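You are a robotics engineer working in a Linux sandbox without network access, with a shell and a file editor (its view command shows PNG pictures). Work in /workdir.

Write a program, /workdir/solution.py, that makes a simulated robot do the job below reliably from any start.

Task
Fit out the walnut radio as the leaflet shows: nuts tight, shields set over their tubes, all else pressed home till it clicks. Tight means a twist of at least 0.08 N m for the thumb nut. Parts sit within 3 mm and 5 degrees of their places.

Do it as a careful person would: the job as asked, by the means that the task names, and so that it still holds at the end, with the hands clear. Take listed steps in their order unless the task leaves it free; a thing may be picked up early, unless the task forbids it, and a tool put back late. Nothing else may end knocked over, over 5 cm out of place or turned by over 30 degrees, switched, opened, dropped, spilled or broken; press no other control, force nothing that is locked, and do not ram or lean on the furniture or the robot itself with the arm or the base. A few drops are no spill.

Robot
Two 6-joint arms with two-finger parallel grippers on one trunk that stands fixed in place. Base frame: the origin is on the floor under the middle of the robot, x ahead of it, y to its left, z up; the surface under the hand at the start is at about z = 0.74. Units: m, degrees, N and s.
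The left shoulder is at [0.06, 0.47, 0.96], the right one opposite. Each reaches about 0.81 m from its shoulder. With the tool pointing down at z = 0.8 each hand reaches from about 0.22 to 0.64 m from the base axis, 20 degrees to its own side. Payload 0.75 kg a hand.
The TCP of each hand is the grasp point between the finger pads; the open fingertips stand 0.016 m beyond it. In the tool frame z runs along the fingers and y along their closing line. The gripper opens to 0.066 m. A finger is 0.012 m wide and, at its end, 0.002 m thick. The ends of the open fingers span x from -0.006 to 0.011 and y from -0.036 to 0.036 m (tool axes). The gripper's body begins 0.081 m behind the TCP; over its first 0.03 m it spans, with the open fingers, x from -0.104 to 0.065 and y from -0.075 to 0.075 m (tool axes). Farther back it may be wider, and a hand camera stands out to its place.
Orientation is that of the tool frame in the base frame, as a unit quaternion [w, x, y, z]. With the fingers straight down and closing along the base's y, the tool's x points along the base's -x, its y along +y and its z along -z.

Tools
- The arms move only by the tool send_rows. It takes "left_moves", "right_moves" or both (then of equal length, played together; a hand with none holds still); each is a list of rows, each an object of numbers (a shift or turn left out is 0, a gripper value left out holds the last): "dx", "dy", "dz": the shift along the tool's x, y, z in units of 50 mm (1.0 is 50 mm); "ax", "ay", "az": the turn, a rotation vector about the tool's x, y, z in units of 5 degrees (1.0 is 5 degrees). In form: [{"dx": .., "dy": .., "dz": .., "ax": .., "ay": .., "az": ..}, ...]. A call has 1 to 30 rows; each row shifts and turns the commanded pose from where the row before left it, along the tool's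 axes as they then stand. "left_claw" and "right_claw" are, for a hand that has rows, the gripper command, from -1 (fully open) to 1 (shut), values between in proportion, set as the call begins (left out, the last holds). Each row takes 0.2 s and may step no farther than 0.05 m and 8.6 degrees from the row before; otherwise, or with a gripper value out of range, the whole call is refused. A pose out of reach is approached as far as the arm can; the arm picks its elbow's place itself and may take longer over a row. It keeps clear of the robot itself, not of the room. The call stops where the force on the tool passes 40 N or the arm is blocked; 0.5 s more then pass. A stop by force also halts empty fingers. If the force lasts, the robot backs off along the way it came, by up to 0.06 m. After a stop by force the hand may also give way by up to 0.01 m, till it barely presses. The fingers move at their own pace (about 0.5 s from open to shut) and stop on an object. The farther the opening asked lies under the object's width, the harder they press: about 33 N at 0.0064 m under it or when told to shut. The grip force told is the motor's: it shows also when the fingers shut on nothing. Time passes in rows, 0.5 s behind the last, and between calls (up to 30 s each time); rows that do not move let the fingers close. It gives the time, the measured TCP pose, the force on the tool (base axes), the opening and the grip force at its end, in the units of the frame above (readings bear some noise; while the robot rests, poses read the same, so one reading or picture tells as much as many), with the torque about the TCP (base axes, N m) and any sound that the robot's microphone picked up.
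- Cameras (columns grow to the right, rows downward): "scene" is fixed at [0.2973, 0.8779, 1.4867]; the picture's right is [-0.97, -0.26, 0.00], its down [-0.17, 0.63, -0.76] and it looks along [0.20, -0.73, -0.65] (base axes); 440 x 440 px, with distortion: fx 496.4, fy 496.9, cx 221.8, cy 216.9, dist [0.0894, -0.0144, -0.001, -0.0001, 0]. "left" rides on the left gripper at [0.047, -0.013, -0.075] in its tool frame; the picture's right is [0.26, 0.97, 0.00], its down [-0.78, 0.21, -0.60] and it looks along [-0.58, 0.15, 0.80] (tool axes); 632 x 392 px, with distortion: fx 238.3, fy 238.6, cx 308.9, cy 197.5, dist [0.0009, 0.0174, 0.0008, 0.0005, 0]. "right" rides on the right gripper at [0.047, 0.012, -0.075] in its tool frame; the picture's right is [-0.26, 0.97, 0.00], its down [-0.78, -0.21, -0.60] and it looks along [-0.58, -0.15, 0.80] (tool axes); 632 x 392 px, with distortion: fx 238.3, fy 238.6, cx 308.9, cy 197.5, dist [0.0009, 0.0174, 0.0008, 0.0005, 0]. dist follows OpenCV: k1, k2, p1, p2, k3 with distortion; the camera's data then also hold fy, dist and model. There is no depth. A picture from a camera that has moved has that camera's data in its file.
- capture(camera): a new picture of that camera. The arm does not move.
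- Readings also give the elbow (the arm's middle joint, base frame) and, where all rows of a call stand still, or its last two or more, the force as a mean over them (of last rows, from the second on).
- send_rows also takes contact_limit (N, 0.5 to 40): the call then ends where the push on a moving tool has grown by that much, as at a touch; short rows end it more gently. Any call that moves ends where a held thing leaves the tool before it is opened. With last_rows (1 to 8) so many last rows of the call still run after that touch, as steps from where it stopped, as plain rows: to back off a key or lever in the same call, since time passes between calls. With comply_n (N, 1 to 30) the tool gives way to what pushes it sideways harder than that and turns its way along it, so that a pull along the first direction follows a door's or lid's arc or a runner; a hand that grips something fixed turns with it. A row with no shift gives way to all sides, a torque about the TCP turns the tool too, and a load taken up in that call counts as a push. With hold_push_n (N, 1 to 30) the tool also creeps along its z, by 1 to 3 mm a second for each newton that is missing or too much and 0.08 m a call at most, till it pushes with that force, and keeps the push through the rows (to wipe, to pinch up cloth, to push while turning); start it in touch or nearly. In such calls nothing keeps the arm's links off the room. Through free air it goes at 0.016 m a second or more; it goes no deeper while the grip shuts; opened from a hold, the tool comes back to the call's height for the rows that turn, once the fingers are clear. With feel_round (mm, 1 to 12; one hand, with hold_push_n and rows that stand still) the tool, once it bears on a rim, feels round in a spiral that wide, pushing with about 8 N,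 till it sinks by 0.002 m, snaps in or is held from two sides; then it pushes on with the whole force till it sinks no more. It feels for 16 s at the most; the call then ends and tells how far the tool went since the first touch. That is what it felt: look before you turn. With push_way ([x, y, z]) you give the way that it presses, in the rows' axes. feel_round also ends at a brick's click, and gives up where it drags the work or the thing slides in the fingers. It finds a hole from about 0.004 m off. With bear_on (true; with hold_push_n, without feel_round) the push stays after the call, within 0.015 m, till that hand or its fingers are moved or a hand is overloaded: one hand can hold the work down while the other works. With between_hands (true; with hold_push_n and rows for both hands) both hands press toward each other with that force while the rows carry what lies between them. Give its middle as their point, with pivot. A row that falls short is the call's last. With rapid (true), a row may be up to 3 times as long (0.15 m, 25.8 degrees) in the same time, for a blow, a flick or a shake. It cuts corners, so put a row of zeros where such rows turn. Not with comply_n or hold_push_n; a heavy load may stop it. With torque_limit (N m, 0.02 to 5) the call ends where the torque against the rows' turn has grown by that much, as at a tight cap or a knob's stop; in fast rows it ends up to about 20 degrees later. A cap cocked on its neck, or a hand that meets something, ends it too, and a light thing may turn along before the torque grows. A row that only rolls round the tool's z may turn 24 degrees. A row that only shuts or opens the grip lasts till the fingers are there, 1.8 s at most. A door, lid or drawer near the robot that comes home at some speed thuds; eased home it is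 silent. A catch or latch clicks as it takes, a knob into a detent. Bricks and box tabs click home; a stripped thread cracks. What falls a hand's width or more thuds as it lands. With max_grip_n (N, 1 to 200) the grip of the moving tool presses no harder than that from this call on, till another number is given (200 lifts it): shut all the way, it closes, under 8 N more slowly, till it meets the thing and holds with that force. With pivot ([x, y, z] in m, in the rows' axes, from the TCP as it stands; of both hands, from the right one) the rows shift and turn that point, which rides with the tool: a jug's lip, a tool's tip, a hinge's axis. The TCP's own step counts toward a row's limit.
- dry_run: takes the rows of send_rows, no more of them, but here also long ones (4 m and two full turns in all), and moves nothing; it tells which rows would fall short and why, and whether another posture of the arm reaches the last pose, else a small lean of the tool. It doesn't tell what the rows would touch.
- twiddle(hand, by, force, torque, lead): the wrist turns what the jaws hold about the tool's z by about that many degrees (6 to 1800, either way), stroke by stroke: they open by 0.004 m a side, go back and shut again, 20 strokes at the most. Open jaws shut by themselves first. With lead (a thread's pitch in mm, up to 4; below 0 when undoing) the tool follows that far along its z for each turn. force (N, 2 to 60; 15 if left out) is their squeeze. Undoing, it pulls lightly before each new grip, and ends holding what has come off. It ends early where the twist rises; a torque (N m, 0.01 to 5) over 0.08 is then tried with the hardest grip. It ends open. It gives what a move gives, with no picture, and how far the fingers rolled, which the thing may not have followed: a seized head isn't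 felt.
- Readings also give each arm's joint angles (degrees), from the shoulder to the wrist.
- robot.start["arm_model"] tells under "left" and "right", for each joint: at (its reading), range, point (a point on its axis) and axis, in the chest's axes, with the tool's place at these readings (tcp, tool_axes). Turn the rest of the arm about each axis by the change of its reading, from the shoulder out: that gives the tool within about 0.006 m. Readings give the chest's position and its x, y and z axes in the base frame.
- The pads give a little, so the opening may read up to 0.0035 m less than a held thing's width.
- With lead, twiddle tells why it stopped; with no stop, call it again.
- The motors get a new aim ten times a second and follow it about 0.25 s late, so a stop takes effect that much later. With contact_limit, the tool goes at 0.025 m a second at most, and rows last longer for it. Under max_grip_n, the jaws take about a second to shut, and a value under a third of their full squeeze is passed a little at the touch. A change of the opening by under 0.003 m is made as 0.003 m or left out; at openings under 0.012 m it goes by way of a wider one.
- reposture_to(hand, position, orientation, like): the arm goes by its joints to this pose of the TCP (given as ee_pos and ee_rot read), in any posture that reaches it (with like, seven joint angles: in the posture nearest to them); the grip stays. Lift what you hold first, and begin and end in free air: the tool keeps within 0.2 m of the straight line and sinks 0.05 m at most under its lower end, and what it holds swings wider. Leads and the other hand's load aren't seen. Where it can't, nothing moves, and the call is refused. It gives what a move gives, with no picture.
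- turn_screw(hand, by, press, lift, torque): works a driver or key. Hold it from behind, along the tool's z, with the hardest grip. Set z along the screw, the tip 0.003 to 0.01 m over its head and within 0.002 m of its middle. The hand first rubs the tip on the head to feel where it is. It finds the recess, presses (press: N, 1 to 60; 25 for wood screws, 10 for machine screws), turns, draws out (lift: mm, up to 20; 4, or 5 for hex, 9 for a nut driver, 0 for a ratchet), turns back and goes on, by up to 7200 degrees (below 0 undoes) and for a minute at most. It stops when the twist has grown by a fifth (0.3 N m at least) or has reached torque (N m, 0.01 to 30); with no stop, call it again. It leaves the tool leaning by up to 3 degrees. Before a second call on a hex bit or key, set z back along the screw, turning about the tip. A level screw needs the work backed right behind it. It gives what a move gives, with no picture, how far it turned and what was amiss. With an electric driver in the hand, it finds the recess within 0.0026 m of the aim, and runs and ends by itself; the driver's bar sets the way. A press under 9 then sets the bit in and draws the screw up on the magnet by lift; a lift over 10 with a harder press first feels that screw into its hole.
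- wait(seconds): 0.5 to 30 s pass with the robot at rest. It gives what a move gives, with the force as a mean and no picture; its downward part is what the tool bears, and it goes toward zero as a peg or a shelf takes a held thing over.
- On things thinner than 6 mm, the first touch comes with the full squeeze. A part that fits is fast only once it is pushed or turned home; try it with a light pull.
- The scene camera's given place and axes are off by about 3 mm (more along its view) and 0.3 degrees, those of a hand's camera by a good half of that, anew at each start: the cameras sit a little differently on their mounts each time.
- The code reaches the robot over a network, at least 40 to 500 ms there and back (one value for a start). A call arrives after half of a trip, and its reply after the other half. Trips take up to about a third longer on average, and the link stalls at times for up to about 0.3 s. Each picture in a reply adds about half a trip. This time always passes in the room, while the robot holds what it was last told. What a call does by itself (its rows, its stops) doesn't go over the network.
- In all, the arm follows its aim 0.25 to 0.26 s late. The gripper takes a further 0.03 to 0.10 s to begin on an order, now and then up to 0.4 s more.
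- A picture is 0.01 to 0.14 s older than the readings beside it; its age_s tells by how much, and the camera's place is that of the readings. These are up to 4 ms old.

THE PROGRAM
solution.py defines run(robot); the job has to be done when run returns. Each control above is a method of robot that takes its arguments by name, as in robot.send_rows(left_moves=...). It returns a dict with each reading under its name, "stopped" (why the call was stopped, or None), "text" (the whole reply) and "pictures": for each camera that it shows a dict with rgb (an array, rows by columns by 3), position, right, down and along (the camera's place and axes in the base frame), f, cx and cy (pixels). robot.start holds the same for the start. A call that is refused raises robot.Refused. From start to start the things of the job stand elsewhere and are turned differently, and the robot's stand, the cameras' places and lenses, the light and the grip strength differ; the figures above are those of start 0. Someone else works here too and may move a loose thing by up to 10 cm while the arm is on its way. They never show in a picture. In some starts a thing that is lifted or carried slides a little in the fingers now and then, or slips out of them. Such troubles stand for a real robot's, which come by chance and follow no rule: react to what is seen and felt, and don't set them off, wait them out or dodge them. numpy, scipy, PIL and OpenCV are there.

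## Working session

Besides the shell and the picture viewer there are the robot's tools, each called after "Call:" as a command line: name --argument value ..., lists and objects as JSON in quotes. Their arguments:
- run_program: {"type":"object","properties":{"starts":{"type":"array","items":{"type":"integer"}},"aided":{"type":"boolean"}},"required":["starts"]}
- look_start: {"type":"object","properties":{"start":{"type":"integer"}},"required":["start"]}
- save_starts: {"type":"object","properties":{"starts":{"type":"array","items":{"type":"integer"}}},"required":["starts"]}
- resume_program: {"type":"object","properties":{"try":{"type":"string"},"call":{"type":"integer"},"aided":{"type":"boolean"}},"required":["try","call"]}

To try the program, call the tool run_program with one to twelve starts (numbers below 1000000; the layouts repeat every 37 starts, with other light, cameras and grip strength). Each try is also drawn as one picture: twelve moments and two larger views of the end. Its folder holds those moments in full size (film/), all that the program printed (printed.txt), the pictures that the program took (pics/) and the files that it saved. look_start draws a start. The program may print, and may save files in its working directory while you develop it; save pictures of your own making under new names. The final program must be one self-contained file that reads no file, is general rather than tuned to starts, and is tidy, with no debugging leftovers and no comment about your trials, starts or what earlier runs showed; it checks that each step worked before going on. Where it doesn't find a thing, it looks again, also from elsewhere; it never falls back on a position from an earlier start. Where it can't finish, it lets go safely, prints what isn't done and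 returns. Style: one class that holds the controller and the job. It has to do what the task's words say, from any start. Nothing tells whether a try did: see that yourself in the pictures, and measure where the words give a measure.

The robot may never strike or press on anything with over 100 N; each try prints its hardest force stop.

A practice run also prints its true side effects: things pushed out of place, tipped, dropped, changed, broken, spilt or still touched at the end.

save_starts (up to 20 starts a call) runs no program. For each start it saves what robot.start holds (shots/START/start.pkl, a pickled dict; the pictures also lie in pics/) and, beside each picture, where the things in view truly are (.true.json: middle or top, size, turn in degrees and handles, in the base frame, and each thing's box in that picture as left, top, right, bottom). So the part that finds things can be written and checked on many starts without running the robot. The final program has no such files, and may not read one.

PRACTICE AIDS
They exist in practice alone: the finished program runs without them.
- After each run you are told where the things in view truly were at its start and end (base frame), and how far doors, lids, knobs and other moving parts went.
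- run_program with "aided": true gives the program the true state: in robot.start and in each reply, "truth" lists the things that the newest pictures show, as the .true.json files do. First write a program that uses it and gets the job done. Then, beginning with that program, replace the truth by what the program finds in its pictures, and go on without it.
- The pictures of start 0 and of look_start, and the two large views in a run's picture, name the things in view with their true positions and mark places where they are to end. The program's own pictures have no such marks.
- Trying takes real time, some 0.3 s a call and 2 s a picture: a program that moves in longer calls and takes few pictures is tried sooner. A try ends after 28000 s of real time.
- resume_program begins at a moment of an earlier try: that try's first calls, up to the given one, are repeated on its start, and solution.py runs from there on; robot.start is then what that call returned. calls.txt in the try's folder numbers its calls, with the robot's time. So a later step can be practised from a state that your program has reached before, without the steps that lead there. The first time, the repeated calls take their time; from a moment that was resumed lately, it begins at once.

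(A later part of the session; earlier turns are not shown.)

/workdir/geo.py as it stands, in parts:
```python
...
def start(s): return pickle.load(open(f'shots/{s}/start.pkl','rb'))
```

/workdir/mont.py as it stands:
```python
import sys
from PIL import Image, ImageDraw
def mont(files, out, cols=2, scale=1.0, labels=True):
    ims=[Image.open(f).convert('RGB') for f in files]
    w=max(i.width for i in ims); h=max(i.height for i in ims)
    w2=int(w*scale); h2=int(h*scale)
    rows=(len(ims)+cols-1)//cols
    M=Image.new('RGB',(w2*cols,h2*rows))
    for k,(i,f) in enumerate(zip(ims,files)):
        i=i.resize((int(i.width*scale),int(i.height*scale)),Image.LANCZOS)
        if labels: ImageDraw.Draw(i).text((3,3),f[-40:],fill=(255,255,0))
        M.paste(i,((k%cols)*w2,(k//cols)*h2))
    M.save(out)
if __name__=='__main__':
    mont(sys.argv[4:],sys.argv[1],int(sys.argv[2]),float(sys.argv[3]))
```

View /workdir/v/s13.png

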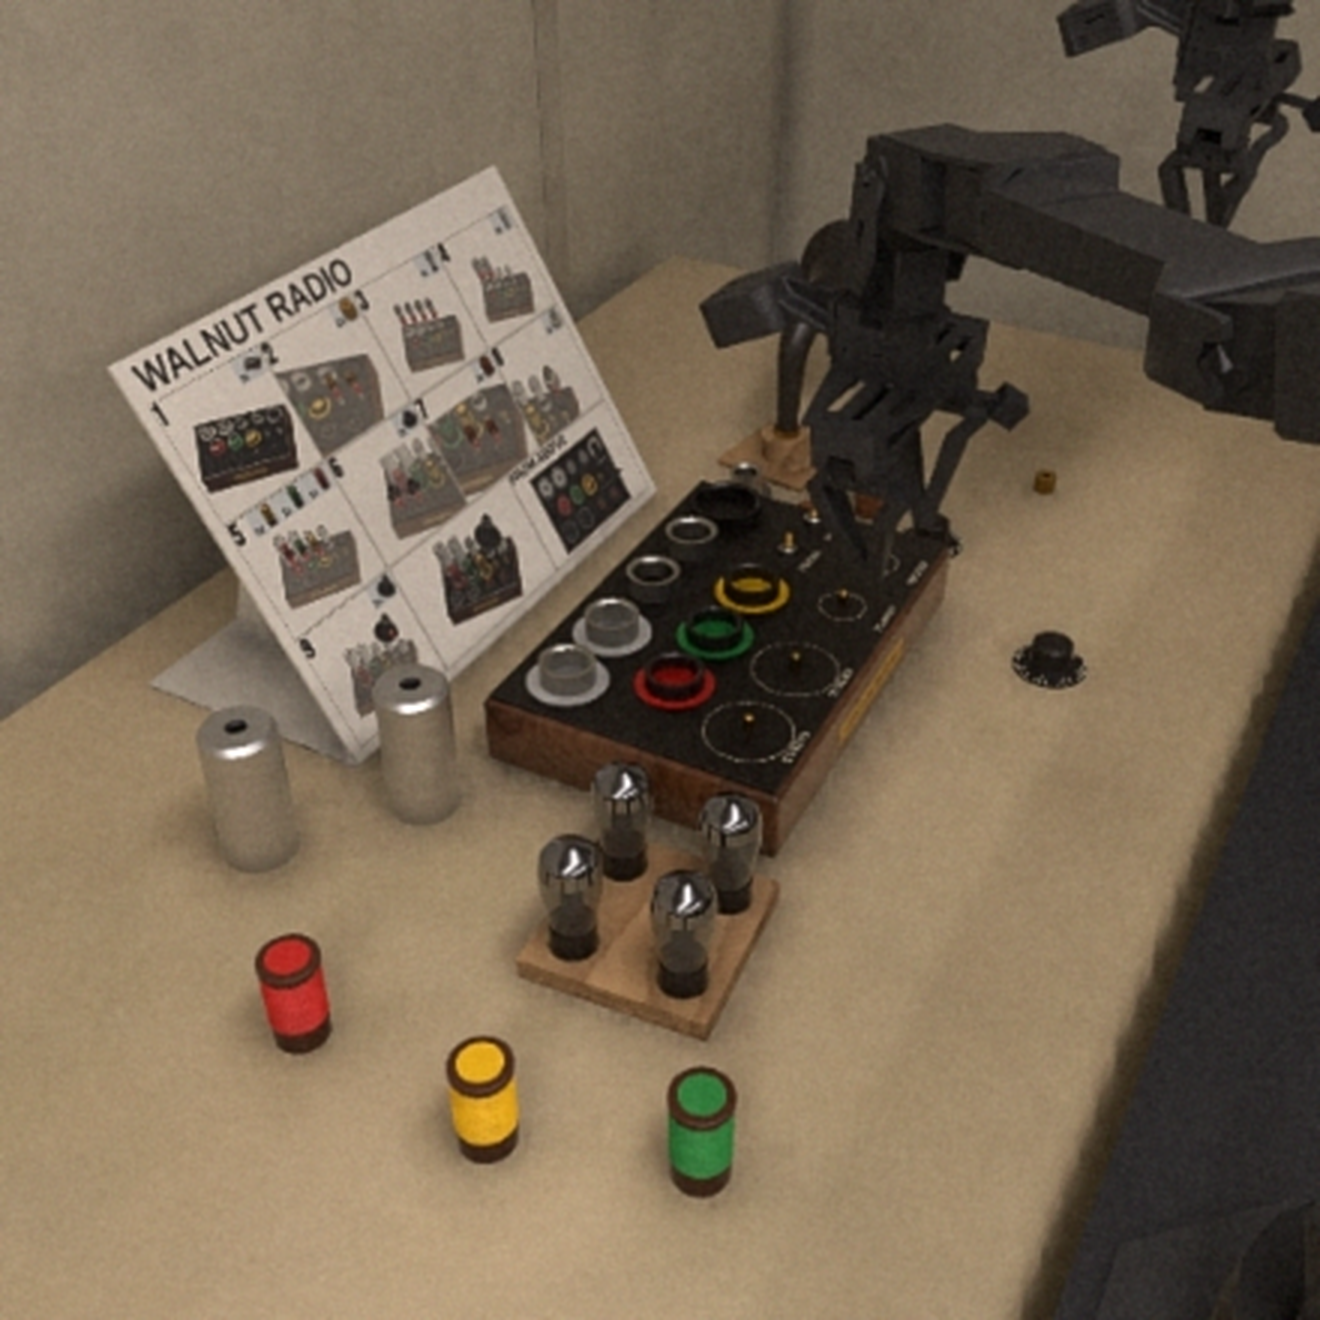

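```bash
cd /workdir; mkdir -p exp; cat > exp/lib0.py <<'E'
import numpy as np, cv2, pickle, time, os
from scipy.spatial.transform import Rotation as Rot
np.set_printoptions(precision=4,suppress=True,linewidth=200)
def q2R(q): return Rot.from_quat([q[1],q[2],q[3],q[0]]).as_matrix()
def R2q(R):
    q=Rot.from_matrix(R).as_quat(); return [q[3],q[0],q[1],q[2]]
def rv(v): return Rot.from_rotvec(np.radians(v)).as_matrix()
DOWN=np.diag([-1.,1,-1])
def tool(yaw,tilt,roll=0):
    return rv([0,0,yaw])@rv([0,-tilt,0])@DOWN@rv([0,0,roll])
class B:
    def __init__(s,robot):
        s.r=robot; s.last=robot.start; s.log=[]
        s.cmd={h:(np.array(robot.start[h+'_ee_pos']),q2R(robot.start[h+'_ee_rot'])) for h in('left','right')}
    def pose(s,h): return np.array(s.last[h+'_ee_pos']),q2R(s.last[h+'_ee_rot'])
    def rows(s,a,b,step=0.03,ang=6,n=None):
        p0,R0=a;p1,R1=b
        w=Rot.from_matrix(R0.T@R1).as_rotvec()
        if n is None: n=max(1,int(np.ceil(max(np.linalg.norm(p1-p0)/step,np.degrees(np.linalg.norm(w))/ang))))
        out=[]
        for i in range(n):
            R=R0@Rot.from_rotvec(w*i/n).as_matrix()
            d=R.T@(p1-p0)/n/0.05; a_=np.degrees(w)/n/5
            out.append(dict(dx=d[0],dy=d[1],dz=d[2],ax=a_[0],ay=a_[1],az=a_[2]))
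        return [{k:float(v) for k,v in r.items()} for r in out]
    def go(s,h,p,R,claw=None,frm=None,step=0.03,**kw):
        p=np.array(p,float)
        rows=s.rows(frm or s.pose(h),(p,R),step=step)
        for i in range(0,len(rows),30):
            a={h+'_moves':rows[i:i+30]}
            if claw is not None: a[h+'_claw']=claw
            t=time.time()
            s.last=s.r.send_rows(**a,**kw)
        s.cmd[h]=(p,R)
        pp,RR=s.pose(h)
        print(h,'go',p,'err mm',(pp-p)*1e3,'deg',np.degrees(Rot.from_matrix(RR@R.T).as_rotvec()),'F',s.last[h+'_ft_force'],'stop',s.last['stopped'],'pics',list(s.last.get('pictures',{})),'rt %.2f'%(time.time()-t),'t',s.last['t'])
        return s.last
    def snap(s,cam,name):
        t=time.time()
        r=s.r.capture(camera=cam)
        pickle.dump(r,open(name+'.pkl','wb'))
        print('snap',name,'rt %.2f'%(time.time()-t))
        return r
E
cat exp/lib0.py - > solution.py <<'E'
def run(robot):
    print(os.getcwd(), [a for a in dir(robot) if not a.startswith('_')])
    b=B(robot)
    r=b.go('left',[0.45,0.2,1.05],tool(-20,20),claw=-1)
    print(r['text']); print(r.keys())
    r=b.snap('left','a0'); print(r['text']); print(r.keys())
    r=robot.send_rows(left_moves=[{}]); print(r['text']); b.last=r
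    r=robot.send_rows(left_moves=[{}]); print(r['text']); b.last=r
    b.go('left',[0.58,0.18,1.0],tool(-20,45)); b.snap('left','a1')
    b.go('left',[0.68,0.18,1.0],tool(-20,55)); b.snap('left','a2')
    b.go('left',[0.68,0.08,1.0],tool(-30,55)); b.snap('left','a3')
    b.go('left',[0.66,0.05,0.94],tool(-30,55),claw=1); b.snap('left','a4')
    b.go('left',[0.66,0.18,0.94],tool(-20,55)); b.snap('left','a5')
    b.go('left',[0.45,0.25,1.05],tool(-20,20))
    b.go('right',[0.55,-0.12,1.05],tool(20,45)); b.snap('right','a6')
    b.go('right',[0.67,-0.05,1.0],tool(30,55)); b.snap('right','a7')
    b.go('right',[0.65,-0.05,0.92],tool(30,55)); b.snap('right','a8')
E
```

```text
(no output)
```

Call:
run_program --starts '[0]' --aided true

```text
start 0: the program ran to its end; ended at 24 s after 21 calls; force stops 0; side effects: none; picture: runs/003_start0/film.png
truly, at the start (base frame, m): walnut radio middle [0.551, 0.059, 0.78], turned -96.0 degrees; tube shield middle [0.687, 0.277, 0.79], turned -84.0 degrees; tube shield middle [0.665, 0.356, 0.79], turned -66.0 degrees; thumb nut middle [0.583, -0.321, 0.747], turned -116.0 degrees; thumb nut middle [0.526, -0.378, 0.747], turned -107.0 degrees; radio tube middle [0.432, 0.362, 0.791], turned -92.0 degrees; radio tube middle [0.502, 0.359, 0.791], turned -92.0 degrees; radio tube middle [0.429, 0.292, 0.791], turned -92.0 degrees; radio tube middle [0.499, 0.29, 0.791], turned -92.0 degrees; red coil middle [0.645, 0.433, 0.771], turned -85.0 degrees; green coil middle [0.424, 0.468, 0.771], turned -64.0 degrees; yellow coil middle [0.525, 0.438, 0.771], turned -63.0 degrees; tuning dial middle [0.343, -0.054, 0.752], turned -70.0 degrees; tuning dial middle [0.47, -0.2, 0.752], turned -94.0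 degrees; small knob middle [0.535, -0.175, 0.752], turned -89.0 degrees; small knob middle [0.513, -0.263, 0.752], turned -75.0 degrees
truly, at the end (base frame, m): walnut radio middle [0.551, 0.059, 0.78], turned -96.0 degrees; tube shield middle [0.687, 0.277, 0.79], turned -84.0 degrees; tube shield middle [0.665, 0.356, 0.79], turned -66.0 degrees; radio tube middle [0.432, 0.362, 0.791], turned -92.0 degrees; radio tube middle [0.502, 0.359, 0.791], turned -92.0 degrees; radio tube middle [0.429, 0.292, 0.791], turned -92.0 degrees; radio tube middle [0.499, 0.29, 0.791], turned -92.0 degrees; red coil middle [0.645, 0.433, 0.771], turned -85.0 degrees; green coil middle [0.424, 0.468, 0.771], turned -64.0 degrees; yellow coil middle [0.525, 0.438, 0.771], turned -63.0 degrees; tuning dial middle [0.343, -0.054, 0.752], turned -70.0 degrees; tuning dial middle [0.47, -0.2, 0.752], turned -94.0 degrees; horn driver middle [0.61, -0.2, 0.763], turned -93.0 degrees; horn middle [0.692, -0.336, 0.84], turned -11.0 degrees; leaflet middle [0.835, 0.038, 0.873], turned -93.0 degrees; horn block middle [0.7, -0.293, 0.753], turned -101.0 degrees
15, 0.03]
right_gripper_width: 0.066
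right_finger_force: 0.1
right_joint angles: [36.9, 14.2, 0.0, 81.7, 0.0, 85.2, 36.6]
right_elbow: [0.165, -0.3908, 1.2358]
left joints allow a turn about the tool's z of: [190.0, -150.0]
chest position: [-0.0001, -0.0001, 0.96]
chest axes: [[1.0, 0.0, 0.0], [0.0, 1.0, 0.0], [0.0, 0.0, 1.0]]
t: 4.2
left_ee_pos: [0.451, 0.2009, 1.0432]
left_ee_rot: [0.161, 0.17, 0.972, -0.03]
left_ft_force: [5.6, -3.8, 1.4]
left_mean force: [5.61, -3.72, 1.55]
left_wrist_torque: [0.12, 0.1, 0.04]
left_gripper_width: 0.066
left_finger_force: 0.1
left_joint angles: [36.7, 10.3, 0.0, 82.1, -5.6, 69.5, 18.0]
left_elbow: [0.1499, 0.403, 1.244]
right_ee_pos: [0.4012, -0.2143, 1.0062]
right_ee_rot: [-0.007, -0.002, 1.0, -0.005]
right_ft_force: [-1.0, -0.3, -0.3]
right_mean force: [-0.31, -0.41, -0.59]
right_wrist_torque: [0.03, -0.09, 0.01]
right_gripper_width: 0.066
right_finger_force: 0.1
right_joint angles: [36.9, 14.2, 0.0, 81.7, 0.0, 85.2, 36.6]
right_elbow: [0.165, -0.3908, 1.2358]
left joints allow a turn about the tool's z of: [190.0, -150.0]
chest position: [-0.0001, -0.0001, 0.96]
chest axes: [[1.0, 0.0, 0.0], [0.0, 1.0, 0.0], [0.0, 0.0, 1.0]]
left go [0.58 0.18 1.  ] err mm [-3.6 -0.3  9.3] deg [-0.3559 -0.356  -0.0753] F [-3.7, 2.3, 1.4] stop None pics [] rt 0.50 t 6.0
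snap a1 rt 0.62
left go [0.68 0.18 1.  ] err mm [ 0.5  2.4 -2. ] deg [0.0264 0.3562 0.1131] F [-6.0, 2.7, -0.4] stop None pics [] rt 0.42 t 7.8
snap a2 rt 0.40
left go [0.68 0.08 1.  ] err mm [ 0.9 -2.9  0.7] deg [ 0.1499 -0.7175 -0.0167] F [-9.2, 6.3, -1.7] stop None pics [] rt 0.52 t 9.6
snap a3 rt 0.43
left go [0.66 0.05 0.94] err mm [ 1.7 -2.8  5.8] deg [-0.2125 -0.0898 -0.0269] F [1.6, 0.6, 2.1] stop None pics [] rt 0.49 t 11.8
snap a4 rt 0.55
left go [0.66 0.18 0.94] err mm [  1.1   2.9 -19.5] deg [0.2311 1.5173 0.1186] F [7.1, -4.4, -2.2] stop None pics [] rt 0.53 t 13.9
snap a5 rt 0.44
left go [0.45 0.25 1.05] err mm [0.3 1.6 3.3] deg [-0.4175 -1.7021  0.0917] F [4.5, -2.5, 1.3] stop None pics [] rt 0.71 t 16.7
right go [ 0.55 -0.12  1.05] err mm [-2.9 -1.  -0.4] deg [-0.2388  0.5774 -0.1101] F [-3.9, -4.3, -1.3] stop None pics [] rt 0.81 t 19.3
snap a6 rt 0.60
right go [ 0.67 -0.05  1.  ] err mm [3.  2.7 3.7] deg [-0.0613 -0.6387 -0.2059] F [-8.4, -6.3, -1.2] stop None pics [] rt 0.61 t 21.5
snap a7 rt 0.50
right go [ 0.65 -0.05  0.92] err mm [  0.7  -1.  -21.6] deg [-0.8221  1.3836  0.209 ] F [10.6, 8.3, -2.1] stop None pics [] rt 0.48 t 23.2
snap a8 rt 0.44
```

```bash
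cd /workdir; ls -R runs/003_start0 | head -80; head -70 runs/003_start0/printed.txt; cat runs/003_start0/calls.txt
```

```text
runs/003_start0:
a0.pkl
a1.pkl
a2.pkl
a3.pkl
a4.pkl
a5.pkl
a6.pkl
a7.pkl
a8.pkl
calls.txt
film
film.png
pics
printed.txt
solution.py

runs/003_start0/film:
00_0s.png
01_0s.png
02_6s.png
03_6s.png
04_6s.png
05_12s.png
06_12s.png
07_19s.png
08_19s.png
09_19s.png
10_24s.png
11_24s.png

runs/003_start0/pics:
000_left.json
000_left.png
000_right.json
000_right.png
000_scene.json
000_scene.png
002_left.json
002_left.png
007_left.json
007_left.png
009_left.json
009_left.png
011_left.json
011_left.png
014_left.json
014_left.png
016_left.json
016_left.png
020_right.json
020_right.png
022_right.json
022_right.png
024_right.json
024_right.png
/workdir/runs/003_start0 ['Refused', 'start']
left go [0.45 0.2  1.05] err mm [ 1.1  1.1 -7.1] deg [0.312  1.1353 0.1425] F [5.9, -4.5, 2.2] stop None pics [] rt 0.70 t 2.1
t: 2.1
left_ee_pos: [0.4511, 0.2011, 1.0429]
left_ee_rot: [0.161, 0.17, 0.972, -0.029]
left_ft_force: [5.9, -4.5, 2.2]
left_wrist_torque: [0.08, 0.06, 0.05]
left_gripper_width: 0.066
left_finger_force: 0.1
left_joint angles: [36.7, 10.4, 0.0, 82.0, -5.6, 69.7, 18.0]
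left_elbow: [0.1499, 0.403, 1.244]
right_ee_pos: [0.4012, -0.2143, 1.0061]
right_ee_rot: [-0.007, -0.002, 1.0, -0.005]
right_ft_force: [-1.4, 0.7, -0.8]
right_wrist_torque: [0.03, -0.08, 0.04]
right_gripper_width: 0.066
right_finger_force: 0.0
right_joint angles: [36.9, 14.2, 0.0, 81.7, 0.0, 85.2, 36.6]
right_elbow: [0.165, -0.3908, 1.2358]
left joints allow a turn about the tool's z of: [190.0, -150.0]
chest position: [-0.0001, -0.0001, 0.96]
chest axes: [[1.0, 0.0, 0.0], [0.0, 1.0, 0.0], [0.0, 0.0, 1.0]]
dict_keys(['stopped', 'text', 't', 'left_ee_pos', 'left_ee_rot', 'left_ft_force', 'left_wrist_torque', 'left_gripper_width', 'left_finger_force', 'left_joint angles', 'left_elbow', 'right_ee_pos', 'right_ee_rot', 'right_ft_force', 'right_wrist_torque', 'right_gripper_width', 'right_finger_force', 'right_joint angles', 'right_elbow', "left joints allow a turn about the tool's z of", 'chest position', 'chest axes', 'truth', 'pictures'])
snap a0 rt 0.54
taken
dict_keys(['stopped', 'text', 'taken', 'truth', 'pictures'])
t: 3.3
left_ee_pos: [0.4511, 0.2008, 1.0431]
left_ee_rot: [0.161, 0.17, 0.972, -0.03]
left_ft_force: [5.0, -3.5, 1.6]
left_mean force: [5.41, -4.17, 1.49]
left_wrist_torque: [0.09, 0.09, 0.03]
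left_gripper_width: 0.066
left_finger_force: 0.1
left_joint angles: [36.7, 10.4, 0.0, 82.0, -5.6, 69.5, 18.0]
left_elbow: [0.1499, 0.403, 1.244]
right_ee_pos: [0.4012, -0.2143, 1.0061]
right_ee_rot: [-0.007, -0.002, 1.0, -0.005]
right_ft_force: [-1.4, -0.3, -1.1]
right_mean force: [-0.39, -0.27, -0.5]
right_wrist_torque: [0.0, -0.15, 0.03]
right_gripper_width: 0.066
right_finger_force: 0.1
right_joint angles: [36.9, 14.2, 0.0, 81.7, 0.0, 85.2, 36.6]
right_elbow: [0.165, -0.3908, 1.2358]
left joints allow a turn about the tool's z of: [190.0, -150.0]
chest position: [-0.0001, -0.0001, 0.96]
chest axes: [[1.0, 0.0, 0.0], [0.0, 1.0, 0.0], [0.0, 0.0, 1.0]]
t: 4.2
left_ee_pos: [0.451, 0.2009, 1.0432]
left_ee_rot: [0.161, 0.17, 0.972, -0.03]
left_ft_force: [5.6, -3.8, 1.4]
left_mean force: [5.61, -3.72, 1.55]
left_wrist_torque: [0.12, 0.1, 0.04]
left_gripper_width: 0.066
left_finger_force: 0.1
left_joint angles: [36.7, 10.3, 0.0, 82.1, -5.6, 69.5, 18.0]
left_elbow: [0.1499, 0.403, 1.244]
right_ee_pos: [0.4012, -0.2143, 1.0062]
right_ee_rot: [-0.007, -0.002, 1.0, -0.005]
right_ft_force: [-1.0, -0.3, -0.3]
right_mean force: [-0.31, -0.41, -0.59]
right_wrist_torque: [0.03, -0.09, 0.01]
right_gripper_width: 0.066
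right_finger_force: 0.1
right_joint angles: [36.9, 14.2, 0.0, 81.7, 0.0, 85.2, 36.6]
right_elbow: [0.165, -0.3908, 1.2358]
left joints allow a turn about the tool's z of: [190.0, -150.0]
chest position: [-0.0001, -0.0001, 0.96]
chest axes: [[1.0, 0.0, 0.0], [0.0, 1.0, 0.0], [0.0, 0.0, 1.0]]
1 2.1 s send_rows
2 2.3 s capture
3 3.3 s send_rows
4 4.2 s send_rows
5 6.0 s send_rows
6 6.2 s capture
7 7.8 s send_rows
8 8.0 s capture
9 9.6 s send_rows
10 9.8 s capture
11 11.8 s send_rows
12 12.0 s capture
13 13.9 s send_rows
14 14.1 s capture
15 16.7 s send_rows
16 19.3 s send_rows
17 19.5 s capture
18 21.5 s send_rows
19 21.8 s capture
20 23.2 s send_rows
21 23.4 s capture
```

```bash
cd /workdir; python3 -c "
from PIL import Image
import glob
for f in sorted(glob.glob('runs/003_start0/pics/0[0-9][0-9]_*.png'))[3:]:
    Image.open(f).rotate(180).save('v/r_'+f.split('/')[-1])
"; python3 mont.py v/a.png 3 1 v/r_*; rm v/r_*
```

```text
(no output)
```

View /workdir/v/a.png

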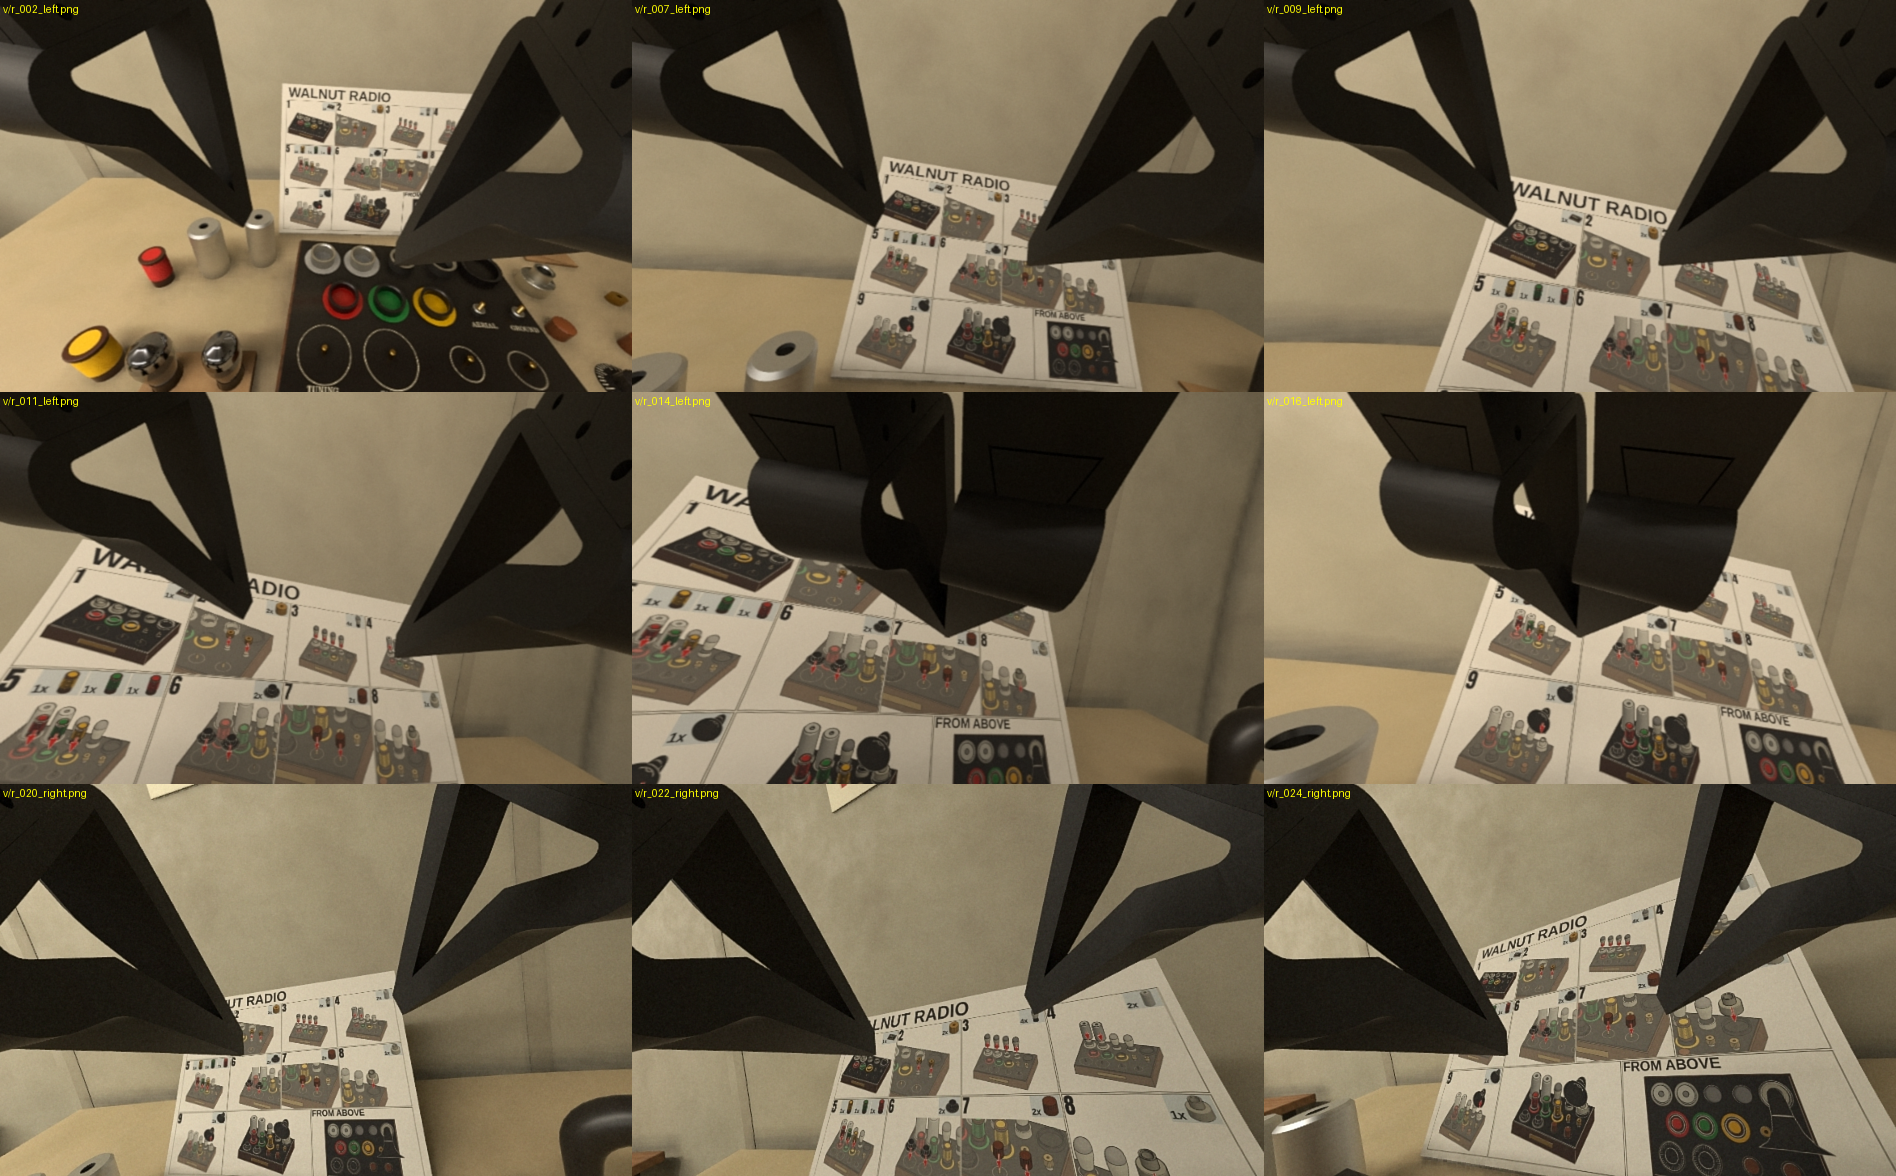

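```bash
cd /workdir; python3 -c "
from PIL import Image
i=Image.open('runs/003_start0/pics/024_right.png').rotate(180)
i.crop((140,170,632,392)).resize((492*4,222*4),Image.LANCZOS).save('v/a.png')
"
cat exp/lib0.py - > solution.py <<'E'
def run(robot):
    b=B(robot)
    b.go('left',[0.35,0.40,1.05],tool(0,0),claw=-1)
    b.go('right',[0.60,-0.08,1.0],tool(10,25),claw=-1); b.snap('right','a0')
    b.go('right',[0.70,-0.08,0.92],tool(5,30)); b.snap('right','a1')
    b.go('right',[0.73,-0.09,0.87],tool(5,35)); b.snap('right','a2')
    b.go('right',[0.70,0.0,0.90],tool(20,45)); b.snap('right','a3')
    b.go('right',[0.72,0.03,0.87],tool(25,50)); b.snap('right','a4')
    b.go('right',[0.58,-0.05,0.92],tool(25,30)); b.snap('right','a5')
    b.go('right',[0.56,-0.03,0.84],tool(30,30)); b.snap('right','a6')
    b.go('right',[0.56,-0.2,0.90],tool(20,15)); b.snap('right','a7')
    b.go('right',[0.56,-0.2,0.82],tool(20,30)); b.snap('right','a8')
    b.go('right',[0.52,-0.3,0.90],tool(0,0)); b.snap('right','a9')
    b.go('right',[0.55,-0.32,0.80],tool(0,15)); b.snap('right','a10')
    b.go('right',[0.58,-0.30,0.90],tool(0,30)); b.snap('right','a11')
    b.go('right',[0.55,-0.30,1.0],tool(0,10)); b.snap('right','a12')
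    b.go('right',[0.47,-0.2,0.80],tool(0,0)); b.snap('right','a13')
    b.go('right',[0.40,-0.3,1.0],tool(0,0))
    b.go('left',[0.42,0.33,0.95],tool(0,0)); b.snap('left','b0')
    b.go('left',[0.38,0.33,0.88],tool(0,20)); b.snap('left','b1')
    b.go('left',[0.56,0.36,0.95],tool(0,10)); b.snap('left','b2')
    b.go('left',[0.56,0.15,0.95],tool(-30,20)); b.snap('left','b3')
    b.go('left',[0.58,0.14,0.85],tool(-30,30)); b.snap('left','b4')
    b.go('left',[0.50,0.14,0.85],tool(-30,20)); b.snap('left','b5')
E
```

```text
(no output)
```

View /workdir/v/a.png

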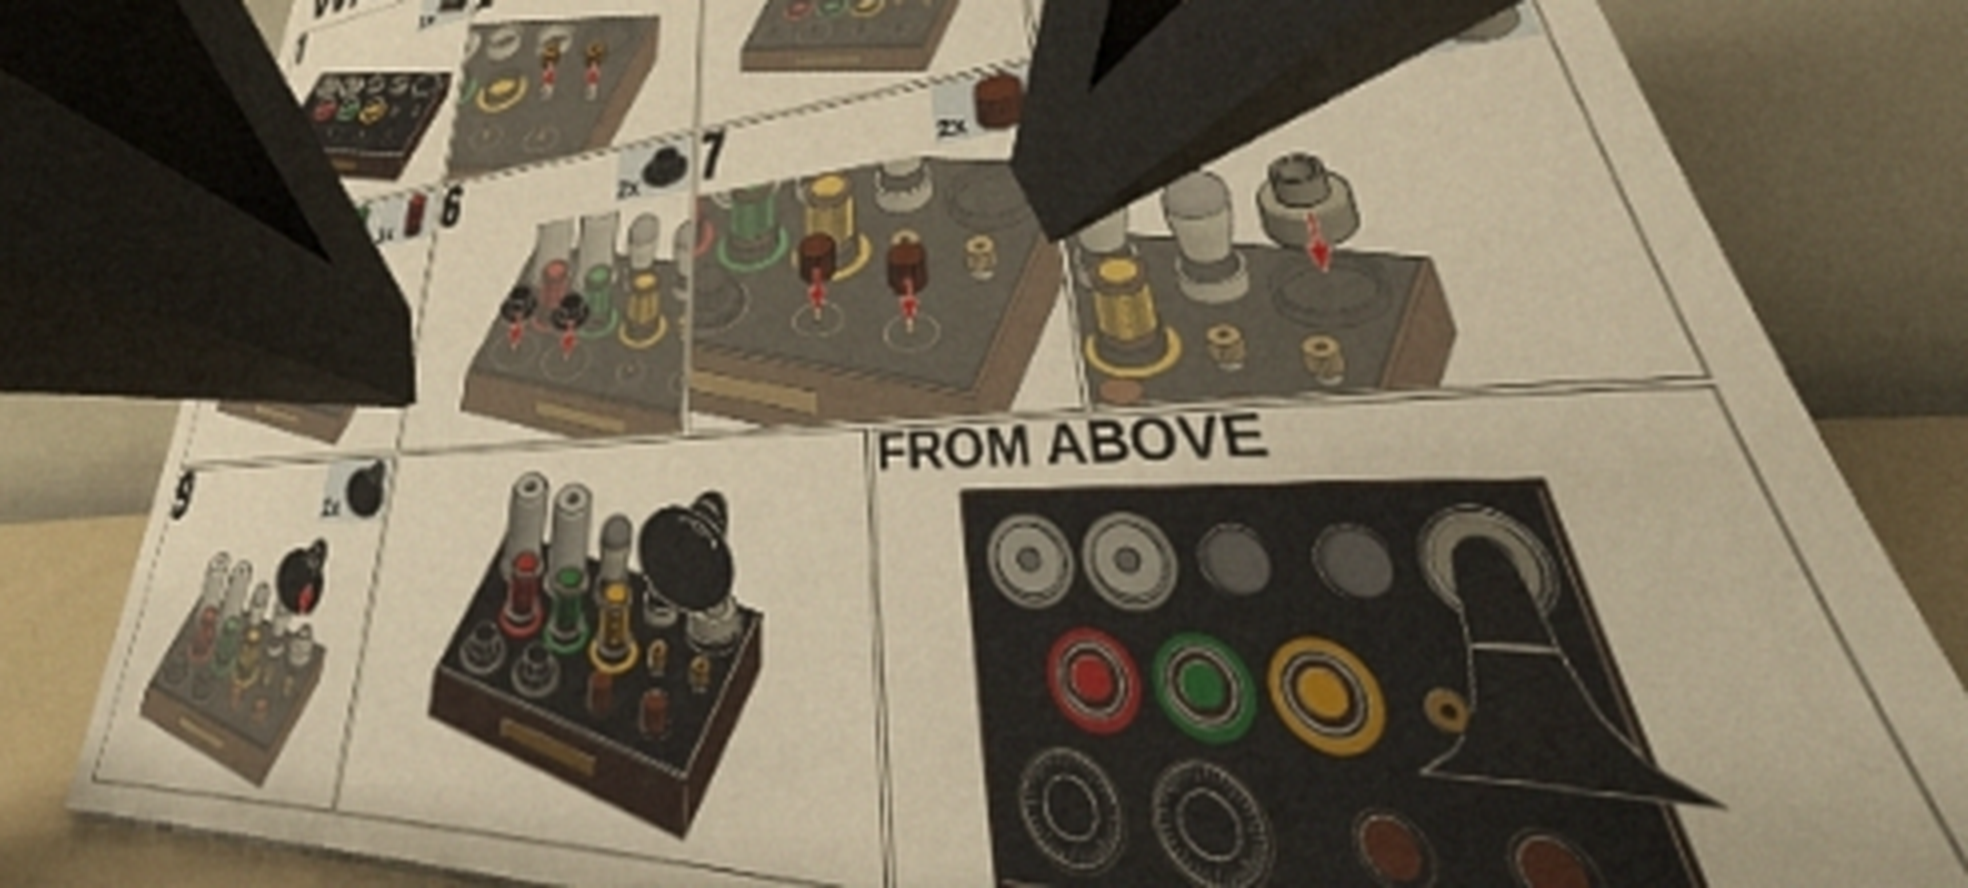

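Call:
run_program --starts '[0]' --aided true

```text
start 0: the program ran to its end; ended at 44 s after 42 calls; force stops 0; side effects: none; picture: runs/004_start0/film.png
truly, at the start (base frame, m): walnut radio middle [0.551, 0.059, 0.78], turned -96.0 degrees; tube shield middle [0.687, 0.277, 0.79], turned -84.0 degrees; tube shield middle [0.665, 0.356, 0.79], turned -66.0 degrees; thumb nut middle [0.583, -0.321, 0.747], turned -116.0 degrees; thumb nut middle [0.526, -0.378, 0.747], turned -107.0 degrees; radio tube middle [0.432, 0.362, 0.791], turned -92.0 degrees; radio tube middle [0.502, 0.359, 0.791], turned -92.0 degrees; radio tube middle [0.429, 0.292, 0.791], turned -92.0 degrees; radio tube middle [0.499, 0.29, 0.791], turned -92.0 degrees; red coil middle [0.645, 0.433, 0.771], turned -85.0 degrees; green coil middle [0.424, 0.468, 0.771], turned -64.0 degrees; yellow coil middle [0.525, 0.438, 0.771], turned -63.0 degrees; tuning dial middle [0.343, -0.054, 0.752], turned -70.0 degrees; tuning dial middle [0.47, -0.2, 0.752], turned -94.0 degrees; small knob middle [0.535, -0.175, 0.752], turned -89.0 degrees; small knob middle [0.513, -0.263, 0.752], turned -75.0 degrees
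truly, at the end (base frame, m): walnut radio middle [0.551, 0.059, 0.78], turned -96.0 degrees; tube shield middle [0.687, 0.277, 0.79], turned -84.0 degrees; tube shield middle [0.665, 0.356, 0.79], turned -66.0 degrees; thumb nut middle [0.583, -0.321, 0.747], turned -116.0 degrees; thumb nut middle [0.526, -0.378, 0.747], turned -107.0 degrees; radio tube middle [0.432, 0.362, 0.791], turned -92.0 degrees; radio tube middle [0.502, 0.359, 0.791], turned -92.0 degrees; radio tube middle [0.429, 0.292, 0.791], turned -92.0 degrees; radio tube middle [0.499, 0.29, 0.791], turned -92.0 degrees; red coil middle [0.645, 0.433, 0.771], turned -85.0 degrees; green coil middle [0.424, 0.468, 0.771], turned -64.0 degrees; yellow coil middle [0.525, 0.438, 0.771], turned -63.0 degrees; tuning dial middle [0.343, -0.054, 0.752], turned -70.0 degrees; tuning dial middle [0.47, -0.2, 0.752], turned -94.0 degrees; small knob middle [0.513, -0.263, 0.752], turned -75.0 degrees; horn driver middle [0.61, -0.2, 0.763], turned -93.0 degrees
43.3 -128.8  114.7] deg [ -7.6067  26.5485 -15.7143] F [-1.3, -1.2, 1.8] stop None pics [] rt 0.36 t 10.0
snap a4 rt 0.44
right go [ 0.58 -0.05  0.92] err mm [ 1.  -3.1 -6.7] deg [-0.5077  0.1077 -0.0277] F [6.0, 5.0, 1.0] stop None pics [] rt 0.47 t 11.7
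snap a5 rt 0.62
right go [ 0.56 -0.03  0.84] err mm [ 1.6  4.3 12.3] deg [ 0.8379 -0.754  -0.074 ] F [0.9, 0.6, 1.6] stop None pics [] rt 0.49 t 13.3
snap a6 rt 0.50
right go [ 0.56 -0.2   0.9 ] err mm [  2.2  -0.5 -17.1] deg [-0.6921  0.8877 -0.0966] F [7.9, 3.8, -1.7] stop None pics [] rt 0.69 t 15.8
snap a7 rt 0.53
right go [ 0.56 -0.2   0.82] err mm [-1.5  0.6  3.1] deg [0.0985 0.3642 0.3077] F [5.1, 3.3, -2.7] stop None pics [] rt 0.44 t 17.6
snap a8 rt 0.61
right go [ 0.52 -0.3   0.9 ] err mm [-4.  -0.9 -4.2] deg [0.     0.1146 0.2292] F [0.5, -0.3, -3.3] stop None pics [] rt 0.73 t 19.9
snap a9 rt 0.59
right go [ 0.55 -0.32  0.8 ] err mm [ 6.7  3.3 17.7] deg [ 1.0222 -1.4384  0.1346] F [1.0, 0.6, 1.2] stop None pics [] rt 0.45 t 21.7
snap a10 rt 0.49
right go [ 0.58 -0.3   0.9 ] err mm [ -4.6  -2.9 -18.3] deg [-0.9075  1.9831 -0.5992] F [3.7, 0.2, -2.1] stop None pics [] rt 0.53 t 23.6
snap a11 rt 0.60
right go [ 0.55 -0.3   1.  ] err mm [-2.2  1.8  5.4] deg [ 0.0942 -1.2501  0.2383] F [-4.3, -1.5, -2.9] stop None pics [] rt 0.69 t 25.6
snap a12 rt 0.54
right go [ 0.47 -0.2   0.8 ] err mm [ 7.  -0.7 12.2] deg [ 0.5729 -1.1459  0.3438] F [0.3, -0.1, 1.8] stop None pics [] rt 0.76 t 28.4
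snap a13 rt 0.52
right go [ 0.4 -0.3  1. ] err mm [ -0.9   1.  -10.4] deg [-0.5729  1.375  -0.4583] F [3.6, 1.8, -1.1] stop None pics [] rt 0.84 t 31.2
left go [0.42 0.33 0.95] err mm [-1.6  0.4  2.4] deg [-0.2292  0.2292  0.2292] F [-3.2, 1.1, -0.6] stop None pics [] rt 0.54 t 32.9
snap b0 rt 0.53
left go [0.38 0.33 0.88] err mm [ 4.  -2.3 -3.1] deg [0.5444 0.1898 0.2124] F [4.3, -2.5, -2.2] stop None pics [] rt 0.58 t 34.9
snap b1 rt 0.68
left go [0.56 0.36 0.95] err mm [-3.8  0.5  4.4] deg [-0.3966 -0.5548 -0.7247] F [-4.6, 1.5, 0.2] stop None pics [] rt 0.73 t 37.3
snap b2 rt 0.48
left go [0.56 0.15 0.95] err mm [ 1.9 -0.1 -2.3] deg [0.2683 0.1457 0.038 ] F [-7.2, 3.8, -2.1] stop None pics [] rt 0.66 t 40.1
snap b3 rt 0.64
left go [0.58 0.14 0.85] err mm [ 1.6 -2.2  5.5] deg [-0.1734 -0.2139 -0.0427] F [0.9, -0.8, 2.3] stop None pics [] rt 0.55 t 41.9
snap b4 rt 0.55
left go [0.5  0.14 0.85] err mm [  0.8   2.6 -18. ] deg [0.767  0.8511 0.307 ] F [3.7, -3.0, -2.6] stop None pics [] rt 0.53 t 43.8
snap b5 rt 0.46
```

```bash
cd /workdir; cat > rmont.py <<'E'
import sys,glob
from PIL import Image, ImageDraw
out,cols,scale=sys.argv[1],int(sys.argv[2]),float(sys.argv[3]); files=sys.argv[4:]
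ims=[]
for f in files:
    i=Image.open(f).convert('RGB')
    if 'scene' not in f and 'film' not in f: i=i.rotate(180)
    i=i.resize((int(i.width*scale),int(i.height*scale)),Image.LANCZOS)
    ImageDraw.Draw(i).text((3,3),f.split('/')[-1],fill=(255,255,0)); ims.append(i)
w=max(i.width for i in ims); h=max(i.height for i in ims)
M=Image.new('RGB',(w*cols,h*((len(ims)+cols-1)//cols)))
for k,i in enumerate(ims): M.paste(i,((k%cols)*w,(k//cols)*h))
M.save(out)
E
F=($(ls runs/004_start0/pics/*.png | tail -n +4)); python3 rmont.py v/a.png 3 1 ${F[@]:0:12}; python3 rmont.py v/b.png 3 1 ${F[@]:12:9}; head -12 runs/004_start0/printed.txt
```

```text
left go [0.35 0.4  1.05] err mm [-0.1  0.4 -1.4] deg [-0.3438  0.6875  0.1146] F [4.4, -1.0, 2.4] stop None pics [] rt 0.83 t 2.8
right go [ 0.6  -0.08  1.  ] err mm [-37.4 -26.1   1.1] deg [-0.4446  4.9856 -2.0015] F [-1.7, -0.6, -0.1] stop None pics [] rt 0.63 t 5.0
snap a0 rt 0.58
right go [ 0.7  -0.08  0.92] err mm [-136.1  -25.    81.4] deg [-0.6155  9.6364  3.2791] F [-2.4, -2.5, 1.3] stop None pics [] rt 0.47 t 6.2
snap a1 rt 0.47
right go [ 0.73 -0.09  0.87] err mm [-162.2  -14.9  123.5] deg [-1.7311 14.3349  3.122 ] F [-2.4, -1.6, 1.3] stop None pics [] rt 0.39 t 7.5
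snap a2 rt 0.46
right go [0.7 0.  0.9] err mm [-128.4 -102.3   90.4] deg [ -5.5702  22.9814 -11.5821] F [-2.2, -1.6, 1.1] stop None pics [] rt 0.38 t 8.7
snap a3 rt 0.44
right go [0.72 0.03 0.87] err mm [-143.3 -128.8  114.7] deg [ -7.6067  26.5485 -15.7143] F [-1.3, -1.2, 1.8] stop None pics [] rt 0.36 t 10.0
snap a4 rt 0.44
right go [ 0.58 -0.05  0.92] err mm [ 1.  -3.1 -6.7] deg [-0.5077  0.1077 -0.0277] F [6.0, 5.0, 1.0] stop None pics [] rt 0.47 t 11.7
```

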